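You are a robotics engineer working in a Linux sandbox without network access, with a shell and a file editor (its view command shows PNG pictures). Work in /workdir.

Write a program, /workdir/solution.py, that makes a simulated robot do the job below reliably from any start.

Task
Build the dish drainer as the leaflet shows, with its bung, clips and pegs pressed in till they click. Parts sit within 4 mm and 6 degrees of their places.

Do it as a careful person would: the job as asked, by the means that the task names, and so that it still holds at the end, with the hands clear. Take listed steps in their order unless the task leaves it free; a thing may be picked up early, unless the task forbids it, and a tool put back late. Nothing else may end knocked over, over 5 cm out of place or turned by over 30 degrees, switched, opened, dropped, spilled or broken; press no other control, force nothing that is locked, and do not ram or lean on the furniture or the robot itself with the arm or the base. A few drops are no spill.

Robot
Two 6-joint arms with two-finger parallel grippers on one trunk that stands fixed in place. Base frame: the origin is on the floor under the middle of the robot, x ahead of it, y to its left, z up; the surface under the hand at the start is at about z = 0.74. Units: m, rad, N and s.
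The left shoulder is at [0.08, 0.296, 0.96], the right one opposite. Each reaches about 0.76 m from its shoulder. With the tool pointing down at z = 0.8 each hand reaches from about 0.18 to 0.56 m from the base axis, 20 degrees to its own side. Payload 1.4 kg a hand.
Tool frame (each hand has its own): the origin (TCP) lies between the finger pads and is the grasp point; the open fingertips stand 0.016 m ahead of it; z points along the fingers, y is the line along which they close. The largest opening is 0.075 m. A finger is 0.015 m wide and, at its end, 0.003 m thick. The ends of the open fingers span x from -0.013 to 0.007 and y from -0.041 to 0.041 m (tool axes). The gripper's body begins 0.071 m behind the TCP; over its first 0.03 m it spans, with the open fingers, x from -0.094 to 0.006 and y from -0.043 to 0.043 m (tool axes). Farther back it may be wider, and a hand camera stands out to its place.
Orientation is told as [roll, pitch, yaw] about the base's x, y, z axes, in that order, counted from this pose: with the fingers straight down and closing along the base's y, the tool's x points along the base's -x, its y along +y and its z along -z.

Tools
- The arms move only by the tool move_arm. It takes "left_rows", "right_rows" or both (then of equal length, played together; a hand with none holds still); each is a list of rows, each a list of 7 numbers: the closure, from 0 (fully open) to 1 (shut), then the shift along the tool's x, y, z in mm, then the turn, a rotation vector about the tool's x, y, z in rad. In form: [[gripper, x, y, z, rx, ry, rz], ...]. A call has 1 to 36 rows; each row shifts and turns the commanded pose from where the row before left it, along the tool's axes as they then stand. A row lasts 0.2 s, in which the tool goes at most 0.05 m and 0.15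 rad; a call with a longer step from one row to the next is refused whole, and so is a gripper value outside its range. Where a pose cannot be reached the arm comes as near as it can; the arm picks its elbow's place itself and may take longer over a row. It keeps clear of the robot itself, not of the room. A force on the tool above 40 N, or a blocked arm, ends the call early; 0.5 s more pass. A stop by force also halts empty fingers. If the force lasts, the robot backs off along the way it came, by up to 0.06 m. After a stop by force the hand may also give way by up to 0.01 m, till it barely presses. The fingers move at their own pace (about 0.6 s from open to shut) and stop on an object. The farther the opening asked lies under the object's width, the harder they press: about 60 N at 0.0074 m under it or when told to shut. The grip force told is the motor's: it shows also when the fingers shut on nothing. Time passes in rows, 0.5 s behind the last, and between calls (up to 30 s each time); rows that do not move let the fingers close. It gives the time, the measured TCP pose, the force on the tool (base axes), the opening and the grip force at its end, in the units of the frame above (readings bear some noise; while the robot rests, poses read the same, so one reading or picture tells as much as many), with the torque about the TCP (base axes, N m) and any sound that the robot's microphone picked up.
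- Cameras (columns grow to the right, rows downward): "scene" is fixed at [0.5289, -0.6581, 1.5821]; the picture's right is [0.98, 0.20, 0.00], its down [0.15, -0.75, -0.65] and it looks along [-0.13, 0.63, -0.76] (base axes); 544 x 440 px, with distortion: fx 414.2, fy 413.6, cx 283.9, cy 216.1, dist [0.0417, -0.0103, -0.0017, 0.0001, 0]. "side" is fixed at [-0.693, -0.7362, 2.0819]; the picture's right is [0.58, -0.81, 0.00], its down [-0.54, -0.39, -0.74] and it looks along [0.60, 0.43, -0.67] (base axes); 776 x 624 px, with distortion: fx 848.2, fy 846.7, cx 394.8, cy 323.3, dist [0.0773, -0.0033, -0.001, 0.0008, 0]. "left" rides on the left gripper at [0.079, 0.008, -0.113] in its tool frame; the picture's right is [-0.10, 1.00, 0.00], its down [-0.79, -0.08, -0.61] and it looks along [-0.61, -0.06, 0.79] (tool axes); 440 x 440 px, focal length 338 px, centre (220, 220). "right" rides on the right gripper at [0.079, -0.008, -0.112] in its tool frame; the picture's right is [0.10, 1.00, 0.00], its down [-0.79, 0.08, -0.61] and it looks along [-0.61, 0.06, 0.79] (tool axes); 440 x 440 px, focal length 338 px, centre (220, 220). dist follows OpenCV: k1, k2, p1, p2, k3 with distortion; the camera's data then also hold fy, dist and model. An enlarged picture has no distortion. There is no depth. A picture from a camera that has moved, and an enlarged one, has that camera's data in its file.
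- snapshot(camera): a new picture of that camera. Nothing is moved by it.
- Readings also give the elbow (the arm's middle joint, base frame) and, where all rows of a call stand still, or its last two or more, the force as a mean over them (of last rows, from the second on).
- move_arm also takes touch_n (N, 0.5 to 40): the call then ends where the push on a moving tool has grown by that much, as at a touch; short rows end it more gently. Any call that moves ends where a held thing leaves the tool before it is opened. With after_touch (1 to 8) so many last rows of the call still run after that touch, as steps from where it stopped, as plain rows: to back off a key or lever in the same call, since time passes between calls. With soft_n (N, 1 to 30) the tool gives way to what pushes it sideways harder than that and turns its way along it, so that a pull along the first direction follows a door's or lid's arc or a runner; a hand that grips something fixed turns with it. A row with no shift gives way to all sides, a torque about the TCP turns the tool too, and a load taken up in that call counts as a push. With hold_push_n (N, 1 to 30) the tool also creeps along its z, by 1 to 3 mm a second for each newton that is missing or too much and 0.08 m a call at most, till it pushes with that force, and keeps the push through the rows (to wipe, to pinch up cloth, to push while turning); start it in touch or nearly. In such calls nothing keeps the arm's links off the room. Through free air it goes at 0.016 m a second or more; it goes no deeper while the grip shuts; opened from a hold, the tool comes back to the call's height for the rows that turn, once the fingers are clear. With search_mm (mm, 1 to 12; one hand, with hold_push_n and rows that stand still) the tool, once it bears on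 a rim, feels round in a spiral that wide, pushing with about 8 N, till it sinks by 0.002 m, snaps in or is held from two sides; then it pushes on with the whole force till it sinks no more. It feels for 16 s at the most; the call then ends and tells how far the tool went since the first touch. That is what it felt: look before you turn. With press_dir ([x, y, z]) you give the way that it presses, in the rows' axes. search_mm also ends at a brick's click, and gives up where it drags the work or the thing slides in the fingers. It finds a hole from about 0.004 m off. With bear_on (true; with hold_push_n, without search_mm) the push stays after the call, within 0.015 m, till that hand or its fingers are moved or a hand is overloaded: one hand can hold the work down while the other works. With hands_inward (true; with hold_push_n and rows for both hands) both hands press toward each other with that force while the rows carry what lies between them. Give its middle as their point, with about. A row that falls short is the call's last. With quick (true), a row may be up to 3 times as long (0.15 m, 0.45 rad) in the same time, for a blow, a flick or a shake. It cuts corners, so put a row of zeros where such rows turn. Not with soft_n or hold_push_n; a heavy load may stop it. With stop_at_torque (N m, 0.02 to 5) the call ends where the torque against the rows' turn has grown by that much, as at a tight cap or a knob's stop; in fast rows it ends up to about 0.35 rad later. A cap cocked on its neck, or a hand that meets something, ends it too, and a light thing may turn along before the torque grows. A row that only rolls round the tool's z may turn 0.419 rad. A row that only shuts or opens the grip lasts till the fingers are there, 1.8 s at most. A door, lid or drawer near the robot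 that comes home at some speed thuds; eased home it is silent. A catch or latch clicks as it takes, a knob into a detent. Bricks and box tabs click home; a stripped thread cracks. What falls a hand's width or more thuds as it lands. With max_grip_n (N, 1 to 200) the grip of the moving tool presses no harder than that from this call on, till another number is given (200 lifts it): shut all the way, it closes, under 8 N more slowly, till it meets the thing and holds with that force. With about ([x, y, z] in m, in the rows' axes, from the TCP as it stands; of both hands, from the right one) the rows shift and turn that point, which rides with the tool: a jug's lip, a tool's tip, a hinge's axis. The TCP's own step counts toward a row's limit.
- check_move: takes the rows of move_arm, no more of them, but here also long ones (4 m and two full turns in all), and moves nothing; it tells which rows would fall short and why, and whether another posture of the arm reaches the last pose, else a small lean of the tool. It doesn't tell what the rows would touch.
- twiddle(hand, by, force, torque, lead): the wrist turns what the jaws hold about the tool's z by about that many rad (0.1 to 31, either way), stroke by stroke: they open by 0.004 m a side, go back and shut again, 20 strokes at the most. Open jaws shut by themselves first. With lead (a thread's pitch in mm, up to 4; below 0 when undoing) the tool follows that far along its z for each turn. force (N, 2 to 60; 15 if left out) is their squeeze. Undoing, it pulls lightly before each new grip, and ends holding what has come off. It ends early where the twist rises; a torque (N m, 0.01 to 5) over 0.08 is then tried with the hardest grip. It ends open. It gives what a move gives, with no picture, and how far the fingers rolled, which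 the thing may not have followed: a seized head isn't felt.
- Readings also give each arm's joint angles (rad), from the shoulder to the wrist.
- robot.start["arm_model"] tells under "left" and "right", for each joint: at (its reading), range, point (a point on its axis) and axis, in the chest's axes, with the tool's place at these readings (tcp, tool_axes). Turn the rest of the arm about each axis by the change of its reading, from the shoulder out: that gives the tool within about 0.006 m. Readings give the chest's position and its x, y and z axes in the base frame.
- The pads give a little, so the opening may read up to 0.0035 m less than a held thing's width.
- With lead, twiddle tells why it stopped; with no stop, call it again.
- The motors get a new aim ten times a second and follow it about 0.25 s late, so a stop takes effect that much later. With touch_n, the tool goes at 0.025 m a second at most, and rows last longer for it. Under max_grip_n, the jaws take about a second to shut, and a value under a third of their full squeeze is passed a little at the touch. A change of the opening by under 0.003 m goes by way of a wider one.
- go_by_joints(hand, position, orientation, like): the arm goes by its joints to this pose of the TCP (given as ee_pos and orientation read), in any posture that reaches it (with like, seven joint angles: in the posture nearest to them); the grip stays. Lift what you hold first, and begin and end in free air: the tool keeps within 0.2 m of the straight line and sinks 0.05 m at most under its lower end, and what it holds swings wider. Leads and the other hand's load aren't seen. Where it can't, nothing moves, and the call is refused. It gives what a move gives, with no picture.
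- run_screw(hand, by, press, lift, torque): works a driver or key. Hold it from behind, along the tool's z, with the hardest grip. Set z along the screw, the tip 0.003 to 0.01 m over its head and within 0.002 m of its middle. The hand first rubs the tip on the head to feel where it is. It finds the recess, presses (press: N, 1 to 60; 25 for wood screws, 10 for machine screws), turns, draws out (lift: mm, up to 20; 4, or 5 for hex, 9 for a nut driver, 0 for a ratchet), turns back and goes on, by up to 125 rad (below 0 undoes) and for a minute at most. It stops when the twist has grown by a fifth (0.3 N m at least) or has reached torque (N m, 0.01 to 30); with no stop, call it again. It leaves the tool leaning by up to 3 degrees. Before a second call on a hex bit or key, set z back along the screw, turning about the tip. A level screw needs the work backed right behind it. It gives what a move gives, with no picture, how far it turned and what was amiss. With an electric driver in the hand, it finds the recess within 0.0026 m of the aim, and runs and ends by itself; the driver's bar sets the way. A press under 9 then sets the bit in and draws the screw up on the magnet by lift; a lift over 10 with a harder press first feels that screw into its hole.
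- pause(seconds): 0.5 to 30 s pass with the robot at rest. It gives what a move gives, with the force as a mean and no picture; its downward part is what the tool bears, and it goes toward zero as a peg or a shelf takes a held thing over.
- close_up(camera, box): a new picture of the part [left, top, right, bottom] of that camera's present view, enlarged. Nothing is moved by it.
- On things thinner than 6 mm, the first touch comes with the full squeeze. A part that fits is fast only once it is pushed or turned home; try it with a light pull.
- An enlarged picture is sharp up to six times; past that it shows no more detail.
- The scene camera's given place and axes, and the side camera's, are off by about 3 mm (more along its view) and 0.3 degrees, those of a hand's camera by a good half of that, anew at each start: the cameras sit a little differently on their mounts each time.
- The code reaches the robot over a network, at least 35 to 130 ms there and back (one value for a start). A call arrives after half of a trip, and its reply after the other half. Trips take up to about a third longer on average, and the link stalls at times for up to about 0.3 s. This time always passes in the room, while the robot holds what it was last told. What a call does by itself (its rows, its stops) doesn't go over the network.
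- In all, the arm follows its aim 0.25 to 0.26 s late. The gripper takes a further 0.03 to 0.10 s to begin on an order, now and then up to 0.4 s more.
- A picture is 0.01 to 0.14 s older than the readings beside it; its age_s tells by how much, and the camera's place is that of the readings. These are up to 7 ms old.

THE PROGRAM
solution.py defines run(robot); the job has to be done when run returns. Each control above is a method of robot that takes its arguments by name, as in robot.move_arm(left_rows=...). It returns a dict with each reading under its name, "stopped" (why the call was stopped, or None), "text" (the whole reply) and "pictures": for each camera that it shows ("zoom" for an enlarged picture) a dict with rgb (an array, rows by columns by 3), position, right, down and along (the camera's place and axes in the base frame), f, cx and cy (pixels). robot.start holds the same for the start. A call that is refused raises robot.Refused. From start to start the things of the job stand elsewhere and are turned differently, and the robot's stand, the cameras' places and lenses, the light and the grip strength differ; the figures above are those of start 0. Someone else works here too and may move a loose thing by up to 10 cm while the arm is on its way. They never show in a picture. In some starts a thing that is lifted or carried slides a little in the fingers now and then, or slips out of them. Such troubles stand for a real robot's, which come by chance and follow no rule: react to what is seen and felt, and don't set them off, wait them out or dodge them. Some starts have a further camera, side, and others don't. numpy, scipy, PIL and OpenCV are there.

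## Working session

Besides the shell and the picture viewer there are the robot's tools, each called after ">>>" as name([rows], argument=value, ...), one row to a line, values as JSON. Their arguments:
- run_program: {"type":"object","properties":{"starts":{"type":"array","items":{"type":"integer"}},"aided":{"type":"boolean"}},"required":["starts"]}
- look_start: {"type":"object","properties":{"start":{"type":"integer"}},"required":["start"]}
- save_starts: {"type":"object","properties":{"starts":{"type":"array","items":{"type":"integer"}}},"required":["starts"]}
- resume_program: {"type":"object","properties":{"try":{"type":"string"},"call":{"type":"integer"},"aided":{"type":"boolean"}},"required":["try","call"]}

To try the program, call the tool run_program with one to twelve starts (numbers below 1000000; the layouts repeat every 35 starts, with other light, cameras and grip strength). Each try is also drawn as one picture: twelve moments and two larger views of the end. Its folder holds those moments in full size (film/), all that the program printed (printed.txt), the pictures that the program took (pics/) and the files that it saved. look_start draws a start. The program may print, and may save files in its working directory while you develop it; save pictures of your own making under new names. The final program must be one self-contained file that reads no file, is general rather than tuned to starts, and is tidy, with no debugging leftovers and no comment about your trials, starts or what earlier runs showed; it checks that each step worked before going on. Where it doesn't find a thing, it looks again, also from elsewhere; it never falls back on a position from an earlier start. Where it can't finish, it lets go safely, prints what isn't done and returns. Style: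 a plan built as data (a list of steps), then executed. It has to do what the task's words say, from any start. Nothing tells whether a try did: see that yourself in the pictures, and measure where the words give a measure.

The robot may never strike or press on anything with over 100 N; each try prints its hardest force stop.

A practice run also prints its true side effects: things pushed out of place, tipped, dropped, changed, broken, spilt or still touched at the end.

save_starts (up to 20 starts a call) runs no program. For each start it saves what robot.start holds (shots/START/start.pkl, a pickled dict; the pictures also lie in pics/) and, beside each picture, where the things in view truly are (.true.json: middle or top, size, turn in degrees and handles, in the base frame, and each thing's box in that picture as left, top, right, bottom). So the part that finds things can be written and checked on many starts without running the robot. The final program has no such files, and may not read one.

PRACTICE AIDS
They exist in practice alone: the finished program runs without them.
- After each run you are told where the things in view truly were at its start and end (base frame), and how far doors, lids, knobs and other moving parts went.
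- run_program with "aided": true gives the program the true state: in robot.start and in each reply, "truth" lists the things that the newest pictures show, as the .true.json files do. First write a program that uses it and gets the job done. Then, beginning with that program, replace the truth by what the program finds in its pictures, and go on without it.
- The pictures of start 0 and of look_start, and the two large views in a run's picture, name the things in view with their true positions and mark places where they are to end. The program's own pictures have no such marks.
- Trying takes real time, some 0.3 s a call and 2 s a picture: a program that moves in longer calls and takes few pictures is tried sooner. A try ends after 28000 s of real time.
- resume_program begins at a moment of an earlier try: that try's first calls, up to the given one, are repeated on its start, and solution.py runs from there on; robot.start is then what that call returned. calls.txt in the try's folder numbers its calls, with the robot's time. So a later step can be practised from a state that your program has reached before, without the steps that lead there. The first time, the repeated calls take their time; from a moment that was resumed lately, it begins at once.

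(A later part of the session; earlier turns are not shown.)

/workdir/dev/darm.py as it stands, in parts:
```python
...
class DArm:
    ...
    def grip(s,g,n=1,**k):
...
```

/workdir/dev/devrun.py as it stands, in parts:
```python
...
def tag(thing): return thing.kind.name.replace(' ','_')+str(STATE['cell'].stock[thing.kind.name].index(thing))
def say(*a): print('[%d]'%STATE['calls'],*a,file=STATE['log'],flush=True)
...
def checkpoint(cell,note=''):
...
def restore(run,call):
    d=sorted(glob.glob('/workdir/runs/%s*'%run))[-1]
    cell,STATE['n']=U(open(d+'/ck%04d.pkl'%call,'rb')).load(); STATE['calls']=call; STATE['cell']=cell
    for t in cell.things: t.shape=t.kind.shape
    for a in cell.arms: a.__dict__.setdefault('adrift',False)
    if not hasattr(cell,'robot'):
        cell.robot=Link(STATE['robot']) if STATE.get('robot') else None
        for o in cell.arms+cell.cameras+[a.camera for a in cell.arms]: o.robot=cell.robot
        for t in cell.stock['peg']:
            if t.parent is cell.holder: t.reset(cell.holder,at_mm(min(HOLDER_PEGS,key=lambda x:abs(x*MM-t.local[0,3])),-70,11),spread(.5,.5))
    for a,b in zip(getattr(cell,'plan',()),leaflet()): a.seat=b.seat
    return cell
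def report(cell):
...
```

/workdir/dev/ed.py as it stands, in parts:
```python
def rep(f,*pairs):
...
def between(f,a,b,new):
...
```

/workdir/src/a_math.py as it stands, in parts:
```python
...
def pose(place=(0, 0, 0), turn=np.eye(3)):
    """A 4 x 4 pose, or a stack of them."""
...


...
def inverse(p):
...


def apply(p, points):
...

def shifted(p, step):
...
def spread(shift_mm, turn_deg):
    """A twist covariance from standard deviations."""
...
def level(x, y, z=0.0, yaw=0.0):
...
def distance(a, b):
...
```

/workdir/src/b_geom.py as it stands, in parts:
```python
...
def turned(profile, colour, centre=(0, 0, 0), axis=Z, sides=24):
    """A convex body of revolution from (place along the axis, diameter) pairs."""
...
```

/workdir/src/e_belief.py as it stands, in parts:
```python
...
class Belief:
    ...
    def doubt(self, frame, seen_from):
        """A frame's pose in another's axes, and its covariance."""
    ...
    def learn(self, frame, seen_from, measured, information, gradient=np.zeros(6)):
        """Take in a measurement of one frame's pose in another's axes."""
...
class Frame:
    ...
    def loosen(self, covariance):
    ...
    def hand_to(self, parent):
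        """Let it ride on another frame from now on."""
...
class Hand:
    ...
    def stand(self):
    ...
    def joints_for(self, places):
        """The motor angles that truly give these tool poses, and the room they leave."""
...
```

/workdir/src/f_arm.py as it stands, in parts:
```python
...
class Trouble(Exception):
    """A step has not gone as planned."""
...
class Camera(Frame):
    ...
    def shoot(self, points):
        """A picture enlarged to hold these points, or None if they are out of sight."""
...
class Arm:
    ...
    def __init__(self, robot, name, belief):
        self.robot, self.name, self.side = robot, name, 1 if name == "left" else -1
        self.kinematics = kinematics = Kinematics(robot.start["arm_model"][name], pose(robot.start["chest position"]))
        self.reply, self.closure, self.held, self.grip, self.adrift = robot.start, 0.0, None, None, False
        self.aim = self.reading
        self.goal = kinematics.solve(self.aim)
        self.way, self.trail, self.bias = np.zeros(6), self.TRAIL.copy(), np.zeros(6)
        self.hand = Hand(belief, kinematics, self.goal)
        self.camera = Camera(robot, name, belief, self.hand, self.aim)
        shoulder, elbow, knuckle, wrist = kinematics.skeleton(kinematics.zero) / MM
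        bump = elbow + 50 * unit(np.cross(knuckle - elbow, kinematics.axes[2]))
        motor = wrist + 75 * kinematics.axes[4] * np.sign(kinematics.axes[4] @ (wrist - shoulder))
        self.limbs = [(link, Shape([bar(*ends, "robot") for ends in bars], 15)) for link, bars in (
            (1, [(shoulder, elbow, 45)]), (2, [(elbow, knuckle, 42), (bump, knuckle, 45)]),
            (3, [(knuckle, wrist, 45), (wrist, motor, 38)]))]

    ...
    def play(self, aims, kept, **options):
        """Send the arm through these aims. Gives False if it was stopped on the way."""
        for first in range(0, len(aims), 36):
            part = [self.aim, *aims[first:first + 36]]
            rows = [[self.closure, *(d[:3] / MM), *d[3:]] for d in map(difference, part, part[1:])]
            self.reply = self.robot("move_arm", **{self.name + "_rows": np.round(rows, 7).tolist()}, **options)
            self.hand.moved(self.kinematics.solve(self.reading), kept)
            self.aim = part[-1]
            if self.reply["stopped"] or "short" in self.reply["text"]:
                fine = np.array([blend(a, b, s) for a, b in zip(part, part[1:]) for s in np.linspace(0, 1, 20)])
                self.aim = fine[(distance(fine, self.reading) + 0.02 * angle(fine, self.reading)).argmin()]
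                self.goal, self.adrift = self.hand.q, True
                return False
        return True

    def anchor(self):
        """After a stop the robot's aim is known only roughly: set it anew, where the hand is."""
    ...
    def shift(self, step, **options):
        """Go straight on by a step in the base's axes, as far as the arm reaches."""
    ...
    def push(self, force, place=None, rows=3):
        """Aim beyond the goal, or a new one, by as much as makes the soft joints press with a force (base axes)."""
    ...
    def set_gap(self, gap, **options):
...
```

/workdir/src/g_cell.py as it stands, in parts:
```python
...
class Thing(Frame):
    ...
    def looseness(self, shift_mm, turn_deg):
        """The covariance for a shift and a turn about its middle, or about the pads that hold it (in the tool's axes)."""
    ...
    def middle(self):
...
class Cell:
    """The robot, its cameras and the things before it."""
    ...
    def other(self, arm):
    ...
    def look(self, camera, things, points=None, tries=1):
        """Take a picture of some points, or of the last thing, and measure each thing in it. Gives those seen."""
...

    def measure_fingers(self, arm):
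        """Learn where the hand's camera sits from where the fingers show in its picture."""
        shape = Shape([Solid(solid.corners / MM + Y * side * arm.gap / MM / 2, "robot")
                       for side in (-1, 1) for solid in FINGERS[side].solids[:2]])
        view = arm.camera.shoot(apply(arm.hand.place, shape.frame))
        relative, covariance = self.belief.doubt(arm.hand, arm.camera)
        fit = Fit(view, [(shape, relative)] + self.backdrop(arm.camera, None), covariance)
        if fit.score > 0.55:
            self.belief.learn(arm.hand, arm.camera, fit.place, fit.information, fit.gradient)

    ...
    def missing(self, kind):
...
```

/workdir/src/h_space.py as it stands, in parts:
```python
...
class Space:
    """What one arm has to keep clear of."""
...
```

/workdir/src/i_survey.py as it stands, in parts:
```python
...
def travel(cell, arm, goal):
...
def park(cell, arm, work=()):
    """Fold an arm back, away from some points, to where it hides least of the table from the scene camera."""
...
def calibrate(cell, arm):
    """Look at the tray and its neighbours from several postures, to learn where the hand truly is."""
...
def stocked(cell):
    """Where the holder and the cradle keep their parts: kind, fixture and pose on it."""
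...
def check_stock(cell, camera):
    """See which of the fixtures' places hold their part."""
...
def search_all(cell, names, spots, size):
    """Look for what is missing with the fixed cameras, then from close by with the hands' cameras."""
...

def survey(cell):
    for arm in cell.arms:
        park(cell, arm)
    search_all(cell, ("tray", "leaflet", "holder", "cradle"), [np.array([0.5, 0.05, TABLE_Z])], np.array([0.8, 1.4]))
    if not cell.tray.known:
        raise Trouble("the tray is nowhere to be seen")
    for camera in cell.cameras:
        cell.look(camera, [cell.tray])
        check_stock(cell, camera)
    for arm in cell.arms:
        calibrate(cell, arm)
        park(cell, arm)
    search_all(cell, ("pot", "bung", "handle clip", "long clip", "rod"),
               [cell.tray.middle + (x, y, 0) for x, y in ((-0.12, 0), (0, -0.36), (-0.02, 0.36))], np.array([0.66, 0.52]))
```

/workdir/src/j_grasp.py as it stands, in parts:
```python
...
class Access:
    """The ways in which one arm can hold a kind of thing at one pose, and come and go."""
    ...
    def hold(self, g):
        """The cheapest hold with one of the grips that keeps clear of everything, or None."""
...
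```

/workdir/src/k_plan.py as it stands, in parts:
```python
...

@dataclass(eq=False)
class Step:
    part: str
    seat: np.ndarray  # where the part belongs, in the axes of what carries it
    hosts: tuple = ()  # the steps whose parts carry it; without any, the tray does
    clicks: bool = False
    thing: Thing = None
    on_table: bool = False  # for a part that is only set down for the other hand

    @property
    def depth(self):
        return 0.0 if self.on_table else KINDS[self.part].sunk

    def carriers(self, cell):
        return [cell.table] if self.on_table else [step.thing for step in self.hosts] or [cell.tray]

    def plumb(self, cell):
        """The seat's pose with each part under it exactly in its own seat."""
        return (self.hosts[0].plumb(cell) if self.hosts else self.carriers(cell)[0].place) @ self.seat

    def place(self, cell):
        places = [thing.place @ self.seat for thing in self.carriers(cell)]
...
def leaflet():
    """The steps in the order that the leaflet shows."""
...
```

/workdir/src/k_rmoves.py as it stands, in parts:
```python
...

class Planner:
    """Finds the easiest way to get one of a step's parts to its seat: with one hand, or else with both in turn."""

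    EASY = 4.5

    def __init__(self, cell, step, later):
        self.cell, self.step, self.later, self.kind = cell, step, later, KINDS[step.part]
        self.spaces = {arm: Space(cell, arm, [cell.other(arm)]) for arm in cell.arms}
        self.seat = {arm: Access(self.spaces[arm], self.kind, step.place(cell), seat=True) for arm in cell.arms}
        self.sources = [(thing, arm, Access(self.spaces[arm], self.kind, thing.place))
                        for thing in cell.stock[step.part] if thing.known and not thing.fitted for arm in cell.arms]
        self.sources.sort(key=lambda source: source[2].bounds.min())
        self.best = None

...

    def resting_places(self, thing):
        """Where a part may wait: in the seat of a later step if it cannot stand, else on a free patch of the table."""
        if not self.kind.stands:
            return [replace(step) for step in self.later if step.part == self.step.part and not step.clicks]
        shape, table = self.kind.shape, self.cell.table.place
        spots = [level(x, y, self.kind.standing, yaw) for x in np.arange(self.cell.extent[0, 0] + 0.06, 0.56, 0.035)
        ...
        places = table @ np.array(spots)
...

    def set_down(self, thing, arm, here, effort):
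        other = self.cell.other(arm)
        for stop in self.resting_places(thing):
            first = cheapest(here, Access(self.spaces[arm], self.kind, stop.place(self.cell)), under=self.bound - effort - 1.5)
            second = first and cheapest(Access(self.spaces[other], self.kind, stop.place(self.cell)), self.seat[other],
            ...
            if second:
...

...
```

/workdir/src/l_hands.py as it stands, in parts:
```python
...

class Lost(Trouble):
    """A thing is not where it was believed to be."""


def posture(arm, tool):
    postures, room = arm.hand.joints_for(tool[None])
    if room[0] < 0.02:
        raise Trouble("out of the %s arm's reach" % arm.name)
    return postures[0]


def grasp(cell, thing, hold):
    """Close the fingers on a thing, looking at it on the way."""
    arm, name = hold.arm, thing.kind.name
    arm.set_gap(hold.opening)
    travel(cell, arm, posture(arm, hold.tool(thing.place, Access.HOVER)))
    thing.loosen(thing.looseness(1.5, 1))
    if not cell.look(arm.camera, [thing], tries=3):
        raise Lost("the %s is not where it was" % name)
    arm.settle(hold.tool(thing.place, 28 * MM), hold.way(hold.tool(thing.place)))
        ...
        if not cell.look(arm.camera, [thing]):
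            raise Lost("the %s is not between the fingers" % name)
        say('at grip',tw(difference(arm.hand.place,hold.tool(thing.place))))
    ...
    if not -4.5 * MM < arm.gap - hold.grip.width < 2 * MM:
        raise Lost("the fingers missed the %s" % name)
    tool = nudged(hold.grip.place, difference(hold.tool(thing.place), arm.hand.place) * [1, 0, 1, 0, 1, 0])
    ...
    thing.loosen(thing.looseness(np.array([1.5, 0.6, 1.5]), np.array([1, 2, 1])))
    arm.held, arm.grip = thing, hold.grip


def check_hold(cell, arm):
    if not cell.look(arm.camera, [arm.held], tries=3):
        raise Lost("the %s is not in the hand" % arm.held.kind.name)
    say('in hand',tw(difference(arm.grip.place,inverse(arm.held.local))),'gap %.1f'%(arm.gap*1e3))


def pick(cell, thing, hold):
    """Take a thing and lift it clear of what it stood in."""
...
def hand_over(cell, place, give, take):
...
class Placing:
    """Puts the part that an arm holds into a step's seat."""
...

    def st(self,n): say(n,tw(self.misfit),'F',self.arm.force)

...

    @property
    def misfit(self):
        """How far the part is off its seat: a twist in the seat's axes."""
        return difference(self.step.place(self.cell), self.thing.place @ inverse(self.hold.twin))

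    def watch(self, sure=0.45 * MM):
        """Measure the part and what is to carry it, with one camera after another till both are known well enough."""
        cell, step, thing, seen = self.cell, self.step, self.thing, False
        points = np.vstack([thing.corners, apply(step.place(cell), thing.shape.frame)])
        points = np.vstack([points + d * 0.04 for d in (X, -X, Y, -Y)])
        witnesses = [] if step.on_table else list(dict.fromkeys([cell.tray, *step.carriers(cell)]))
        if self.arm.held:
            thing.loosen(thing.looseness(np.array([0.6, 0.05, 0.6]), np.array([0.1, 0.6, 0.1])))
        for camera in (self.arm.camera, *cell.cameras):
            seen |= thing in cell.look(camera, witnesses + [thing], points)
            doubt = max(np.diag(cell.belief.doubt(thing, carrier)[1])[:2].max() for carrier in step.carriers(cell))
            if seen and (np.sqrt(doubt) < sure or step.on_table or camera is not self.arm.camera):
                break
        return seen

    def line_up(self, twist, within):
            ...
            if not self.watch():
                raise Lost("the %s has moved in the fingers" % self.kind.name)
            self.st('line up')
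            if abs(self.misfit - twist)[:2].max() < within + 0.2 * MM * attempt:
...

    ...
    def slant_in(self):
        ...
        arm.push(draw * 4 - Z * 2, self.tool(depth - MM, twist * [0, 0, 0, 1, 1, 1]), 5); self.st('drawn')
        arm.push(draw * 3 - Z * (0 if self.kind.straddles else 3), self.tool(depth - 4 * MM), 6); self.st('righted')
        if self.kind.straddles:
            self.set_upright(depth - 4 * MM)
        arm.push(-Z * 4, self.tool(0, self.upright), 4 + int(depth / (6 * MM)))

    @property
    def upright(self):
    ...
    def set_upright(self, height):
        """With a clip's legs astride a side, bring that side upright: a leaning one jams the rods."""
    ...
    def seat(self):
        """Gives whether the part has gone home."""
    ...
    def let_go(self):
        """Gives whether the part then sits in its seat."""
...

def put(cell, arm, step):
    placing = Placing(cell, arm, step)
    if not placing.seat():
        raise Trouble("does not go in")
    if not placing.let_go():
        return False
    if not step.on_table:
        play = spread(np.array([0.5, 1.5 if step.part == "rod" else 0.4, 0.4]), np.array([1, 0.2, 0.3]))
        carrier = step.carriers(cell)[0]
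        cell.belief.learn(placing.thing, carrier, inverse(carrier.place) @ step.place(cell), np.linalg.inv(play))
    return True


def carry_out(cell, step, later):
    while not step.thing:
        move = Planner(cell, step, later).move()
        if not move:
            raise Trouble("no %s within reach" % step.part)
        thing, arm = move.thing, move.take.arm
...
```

```bash
cd /workdir && python - <<'E'
import sys; sys.path.insert(0,'dev')
from ed import *
# ---- steps carried by any frame
between('src/k_plan.py','@dataclass(eq=False)','    def plumb','''@dataclass(eq=False)
class Step:
    part: str
    seat: np.ndarray  # where the part belongs, in the axes of what carries it
    hosts: tuple = ()  # the steps whose parts carry it; without any, the tray does
    clicks: bool = False
    thing: Thing = None
    stand: Frame = None  # the table or a fixture, for a part that is only set down

    @property
    def on_table(self):
        return self.stand is not None and not isinstance(self.stand, Thing)

    @property
    def depth(self):
        return 0.0 if self.on_table else KINDS[self.part].sunk

    def carriers(self, cell):
        return [self.stand] if self.stand else [step.thing for step in self.hosts] or [cell.tray]

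''')
between('src/k_rmoves.py','    def resting_places','    def set_down','')
rep('src/k_rmoves.py','''class Planner:''','''def free_patches(cell, thing):
    """Steps that would stand a part on the table within reach of both hands, the best first."""
    kind, table = thing.kind, cell.table.place
    spots = [level(x, y, kind.standing, yaw) for x in np.arange(cell.extent[0, 0] + 0.06, 0.56, 0.035)
             for y in np.arange(-0.32, 0.4, 0.035) for yaw in np.arange(0, 360 / len(kind.twins), 45) * DEG]
    places = table @ np.array(spots)
    gaps = Space(cell, cell.arms[0], [thing, *cell.arms]).gaps(kind.shape, places, 0.05, tips=1.0)
    on_table = apply(places, kind.shape.frame)[..., 0].min(1) > cell.extent[0, 0] + 0.03
    far = np.max([np.linalg.norm(places[:, :3, 3] - arm.kinematics.base, axis=1) for arm in cell.arms], 0)
    order = np.argsort(np.maximum(far, 0.47) - 4 * gaps)
    return [Step(kind.name, spots[i], stand=cell.table) for i in order if gaps[i] > 0.015 and on_table[i]]


class Planner:''','''        for stop in self.resting_places(thing):
''','''        spare_seats = [replace(step) for step in self.later if step.part == self.step.part and not step.clicks]
        for stop in free_patches(self.cell, thing)[:10] if self.kind.stands else spare_seats:
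''','''        self.sources = [(thing, arm, Access(self.spaces[arm], self.kind, thing.place))
                        for thing in cell.stock[step.part] if thing.known and not thing.fitted for arm in cell.arms]
''','''        loose = [thing for thing in cell.stock[step.part] if thing.known and not thing.fitted]
        astray = [thing for thing in loose if (abs(apply(inverse(cell.tray.place), thing.middle[None])[0]) < TRAY.high)[:2].all()]
        self.sources = [(thing, arm, Access(self.spaces[arm], self.kind, thing.place)) for thing in astray or loose for arm in cell.arms]
''')
rep('src/l_hands.py','''class Lost(Trouble):
    """A thing is not where it was believed to be."""
''','''class Lost(Trouble):
    """A thing is not where it was believed to be."""

    def __init__(self, thing, where):
        super().__init__("the %s is not %s" % (thing.kind.name, where))
        self.thing = thing
''',
'arm, name = hold.arm, thing.kind.name','arm = hold.arm',
'raise Lost("the %s is not where it was" % name)','raise Lost(thing, "where it was")',
'raise Lost("the %s is not between the fingers" % name)','raise Lost(thing, "between the fingers")',
'''        raise Lost("the fingers missed the %s" % name)''','''        arm.set_gap(hold.opening)
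        raise Lost(thing, "gripped")''',
'''    if not cell.look(arm.camera, [arm.held], tries=3):
        raise Lost("the %s is not in the hand" % arm.held.kind.name)
''','''    """Measure how a part lies in the fingers, in which it may have slid or turned."""
    thing = arm.held
    if arm.empty or not (cell.look(arm.camera, [thing], tries=3) or any(cell.refind(camera, thing, 9, 14) for camera in (arm.camera, *cell.cameras))):
        raise Lost(thing, "in the hand")
''',
'''                raise Lost("the %s has moved in the fingers" % self.kind.name)
''','''                check_hold(self.cell, self.arm)
                raise Slid("the %s has moved in the fingers" % self.kind.name)
''',
'''def posture(arm, tool):''','''class Slid(Trouble):
    """A part is still held, but not as before."""


def posture(arm, tool):''',
'''        arm.push(draw * 3 - Z * (0 if self.kind.straddles else 3), self.tool(depth - 4 * MM), 6); self.st('righted')
        if self.kind.straddles:
            self.set_upright(depth - 4 * MM)
''','''        arm.push(draw * 3 - Z * (0 if self.kind.straddles else 3), self.tool(depth - 4 * MM), 6); self.st('righted')
        if self.kind.straddles:
            if outward[best] < 0:
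                arm.push(-draw * 3, rows=8)
            self.set_upright(depth - 4 * MM)
''',
'witnesses = [] if step.on_table else list(dict.fromkeys([cell.tray, *step.carriers(cell)]))',
'witnesses = [] if step.on_table else list(dict.fromkeys([step.stand or cell.tray, *step.carriers(cell)]))',
'''        for camera in (self.arm.camera, *cell.cameras):
            seen |= thing in cell.look(camera, witnesses + [thing], points)
''','''        for camera in (self.arm.camera, *cell.cameras):
            seen += cell.look(camera, witnesses + [thing], points)
''','cell, step, thing, seen = self.cell, self.step, self.thing, False','cell, step, thing, seen = self.cell, self.step, self.thing, []',
'''            if seen and (np.sqrt(doubt) < sure or step.on_table or camera is not self.arm.camera):
                break
        return seen
''','''            placed = step.on_table or any(witness in seen for witness in witnesses)
            if thing in seen and placed and (np.sqrt(doubt) < sure or step.on_table or camera is not self.arm.camera):
                break
        if not placed:
            raise Lost(witnesses[0], "where it was")
        return thing in seen
''')
between('src/l_hands.py','def put(cell',None,'''def put(cell, arm, step):
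    """Seat what an arm holds, and let go of it."""
    for _ in range(3):
        try:
            placing = Placing(cell, arm, step)
            home = placing.seat()
            break
        except Slid:
            home = False
    if not home:
        raise Trouble("the %s does not go in" % step.part)
    if not placing.let_go():
        raise Lost(placing.thing, "in its seat")
    if not step.stand:
        play = spread(np.array([0.5, 1.5 if step.part == "rod" else 0.4, 0.4]), np.array([1, 0.2, 0.3]))
        carrier = step.carriers(cell)[0]
        cell.belief.learn(placing.thing, carrier, inverse(carrier.place) @ step.place(cell), np.linalg.inv(play))
''')
open('src/m_job.py','w').write('''
# ---------------------------------------------------------------- carrying out the plan

def advance(cell, step, later):
    """Bring a part to a step's seat, or to where the other hand can take it on."""
    move = Planner(cell, step, later).move()
    if not move:
        raise Trouble("no %s is within reach" % step.part)
    thing, arm = move.thing, move.take.arm
    say('=====',tag(thing),arm.name,'cost %.1f'%move.cost,((move.take.grip.place@PAD)[:3,3]*1e3).round(),'lean %.0f'%(np.arccos(-move.take.tool(thing.place)[2,2])/DEG),'relay' if move.goal is not step else 'handover' if move.meeting else '')
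    park(cell, cell.other(arm), [thing.middle, move.goal.place(cell)[:3, 3]])
    pick(cell, thing, move.take)
    if move.meeting:
        hand_over(cell, *move.meeting)
        park(cell, arm, [step.place(cell)[:3, 3]])
        arm = cell.other(arm)
    put(cell, arm, move.goal)
    if move.goal is step:
        step.thing, thing.fitted = thing, True


def set_aside(cell, arm):
    """Put down what an arm holds: in a free place of its own if it can, else flat on the table."""
    thing = arm.held
    stops = [Step(name, local, stand=fixture) for name, fixture, local in stocked(cell) if name == thing.kind.name and fixture.known
             and all(distance(other.place, fixture.place @ local) > 0.02 for other in cell.things if other.kind is thing.kind)]
    for stop in (free_patches(cell, thing)[:40:4] if thing.kind.stands else []) + stops:
        try:
            return put(cell, arm, stop)
        except Lost:
            break
        except Trouble:
            arm.anchor()
    if arm.held and not arm.empty:
        lay_down(cell, arm)
    arm.held, thing.known = None, False


def lay_down(cell, arm):
    """Lower what an arm holds onto a free patch of the table till it touches, and let go."""
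    for stop in free_patches(cell, arm.held)[:60]:
        tool = pose(stop.place(cell)[:3, 3] + Z * 0.14, arm.hand.place[:3, :3])
        postures, room = arm.hand.joints_for(np.array([tool, shifted(tool, -Z * 0.13)]))
        if room.min() > 0.05:
            travel(cell, arm, postures[0])
            break
    arm.shift(-Z * (arm.hand.place[2, 3] - TABLE_Z), pace=5 * MM, touch_n=6)
    arm.set_gap(min(arm.gap + 0.02, arm.OPEN))


def withdraw(cell, lost=None):
    """Get both hands empty and out of the way."""
    for arm in cell.arms:
        arm.anchor()
        if arm.held and arm.empty:
            arm.held.hand_to(cell.table)
            arm.held.known, arm.held = False, None
        elif arm.held is lost and lost:
            lay_down(cell, arm)
            lost.hand_to(cell.table)
            arm.held = None
        elif arm.held:
            set_aside(cell, arm)
    if lost:
        lost.known = False
    for arm in cell.arms:
        arm.anchor()
        park(cell, arm)


def carry_out(cell, step, later):
    """Do one step. After a mishap, clear the hands, look anew for what is amiss, and try again."""
    troubles = []
    while not step.thing:
        try:
            advance(cell, step, later)
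        except Trouble as trouble:
            say('TROUBLE',trouble); checkpoint(cell,'trouble')
            troubles.append(trouble)
            if len(troubles) > 5:
                raise
            withdraw(cell, getattr(trouble, "thing", None))
            take_stock(cell, step.part)
        checkpoint(cell,'done')


def run(robot):
    cell, plan = Cell(robot), leaflet()
    try:
        survey(cell)
        for number, step in enumerate(plan):
            carry_out(cell, step, plan[number + 1:])
    except Trouble as trouble:
        print("Stopped: %s." % trouble)
    try:
        withdraw(cell)
    except Trouble as trouble:
        print("The hands are not clear: %s." % trouble)
    undone = [step.part for step in plan if not step.thing]
    print("Not fitted: %s." % ", ".join(undone) if undone else "The dish drainer is built.")
''')
rep('src/f_arm.py','''    @property
    def force(self):''','''    @property
    def empty(self):
        """Whether the fingers have shut on less than the part that they are believed to hold."""
        return self.gap < min(self.grip.width - 4.5 * MM, 3 * MM) or self.dropped

    @property
    def force(self):''',
'''            if self.reply["stopped"] or "short" in self.reply["text"]:
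''','''            self.dropped |= "left the" in str(self.reply["stopped"])
            if self.reply["stopped"] or "short" in self.reply["text"]:
''','''        self.aim = self.reading
        self.goal = kinematics''','''        self.aim, self.dropped = self.reading, False
        self.goal = kinematics''')
rep('src/l_hands.py','arm.held, arm.grip = thing, hold.grip','arm.held, arm.grip, arm.dropped = thing, hold.grip, False')
rep('src/g_cell.py','''    def measure_fingers(self, arm):''','''    def refind(self, camera, thing, shift_mm, turn_deg):
        """Seek a thing that may have slid and turned by about this much; in the fingers, only along the pads."""
        held = isinstance(thing.parent, Hand)
        slack = thing.looseness(shift_mm * np.array([1, 1 - 0.95 * held, 1]), turn_deg * np.array([1 - 0.9 * held, 1, 1 - 0.9 * held]))
        view = camera.shoot(np.vstack([thing.corners + step * 2 * shift_mm * MM for step in (X, Y, Z, -X, -Y, -Z)]))
        fit = view and self.fit(camera, view, thing, self.belief.doubt(thing, camera)[1] + slack, 14)
        if not fit or fit.score < self.GOOD_FIT + 0.08:
            return False
        thing.loosen(slack * 4)
        self.belief.learn(thing, camera, fit.place, fit.information, fit.gradient)
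        return True

    def measure_fingers(self, arm):''')
between('src/i_survey.py','def survey(cell):',None,'''def whole_table(cell):
    return [cell.tray.middle + (x, y, 0) for x, y in ((-0.12, 0), (0, -0.36), (-0.02, 0.36))], np.array([0.66, 0.52])


def find_fixtures(cell):
    search_all(cell, ("tray", "leaflet", "holder", "cradle"), [np.array([0.5, 0.05, TABLE_Z])], np.array([0.8, 1.4]))
    if not cell.tray.known:
        raise Trouble("the tray is nowhere to be seen")


def survey(cell):
    """Find the tray and the parts, and learn how the cameras and arms truly stand."""
    for arm in cell.arms:
        park(cell, arm)
    find_fixtures(cell)
    for camera in cell.cameras:
        cell.look(camera, [cell.tray])
        check_stock(cell, camera)
    for arm in cell.arms:
        calibrate(cell, arm)
        park(cell, arm)
    search_all(cell, ("pot", "bung", "handle clip", "long clip", "rod"), *whole_table(cell))
    say('missing',[tag(t) for g in cell.stock.values() for t in g if not t.known]); checkpoint(cell,'survey')


def take_stock(cell, part):
    """Find anew what has been lost from sight."""
    if not cell.tray.known:
        find_fixtures(cell)
    if cell.missing(KINDS[part]):
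        for camera in cell.cameras:
            check_stock(cell, camera)
        for thing in cell.missing(KINDS[part]):
            search_all(cell, [part], [np.r_[thing.middle[:2], TABLE_Z]] * (thing.parent is not None), np.array([0.42, 0.42]))
        search_all(cell, [part], *whole_table(cell))
    say('missing',[tag(t) for g in cell.stock.values() for t in g if not t.known])
''')
rep('dev/devrun.py',"for a in cell.arms: a.__dict__.setdefault('adrift',False)","for a in cell.arms: a.__dict__.setdefault('adrift',False); a.__dict__.setdefault('dropped',False)",
"    for a,b in zip(getattr(cell,'plan',()),leaflet()): a.seat=b.seat\n","    for a,b in zip(getattr(cell,'plan',()),leaflet()): a.seat=b.seat; a.__dict__.setdefault('stand',None)\n")
E
cat >> dev/devrun.py <<'E'
def job(cell,fresh=True,until=None):
    PL=plan(cell)
    try:
        if fresh: survey(cell)
        for i,step in enumerate(PL):
            if step.part==until: return
            carry_out(cell,step,PL[i+1:])
    except Trouble as e: say('GAVE UP',e); checkpoint(cell,'gave up')
    withdraw(cell)
    say('UNDONE',[s.part for s in PL if not s.thing])
E
cat > solution.py <<'E'
import sys; sys.path.insert(0,'/workdir/dev')
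from devrun import *
@wrap
def run(cell): job(cell)
E
cat dev/lib.py; grep -rh ">>" runs/0*/log.txt | sed -e 's/.*>> //' | cut -c1-200 | sed -e 's/[0-9.]\+/N/g' | sort | uniq -c | sort -rn | head; python dev/t_plan.py 011_start10 2>&1 | tail -24 | cut -c1-120
```

```text
import glob,pickle,sys,time,json,os
_src=os.environ.get('SRC','/workdir/src')
for _f in sorted(glob.glob(_src+'/*.py')):
    exec(compile(open(_f).read(),_f,'exec'),globals())
np.set_printoptions(precision=4,suppress=True,linewidth=170)
     19 ['heard: snap']
      2 ['heard: pop']
      1 ["right hand out of reach, approached as far as the arm can: row N (row N: the arm would meet the robot's body; short by N m and N rad)"]
011_start10 [ 0.5068 -0.0158  0.741 ]
   bung0 1.2 r [ 0.  0. 20.] lean 0 open 32  4.0s
   side1 3.7 r [30.  0. 94.] lean 50 open 28  0.2s
   rod5 4.3 l [ 0. 20.  1.] lean 20 open 30  1.8s
   rod NONE
   handle_clip0 4.6 r [ 0.  0. 18.] lean 0 open 35 via [0.295 0.03  0.74 ] 3.7s
   pot0 3.1 r [ 0.  0. 70.] lean 50 open 66  0.0s
   divider0 7.6 r [ 0.  0. 45.] lean 45 open 23  [0.3  0.06 0.95] r [ 0.  0. 45.] lean 45 open 23 l [ 0.  0. 93.] lean 6
```

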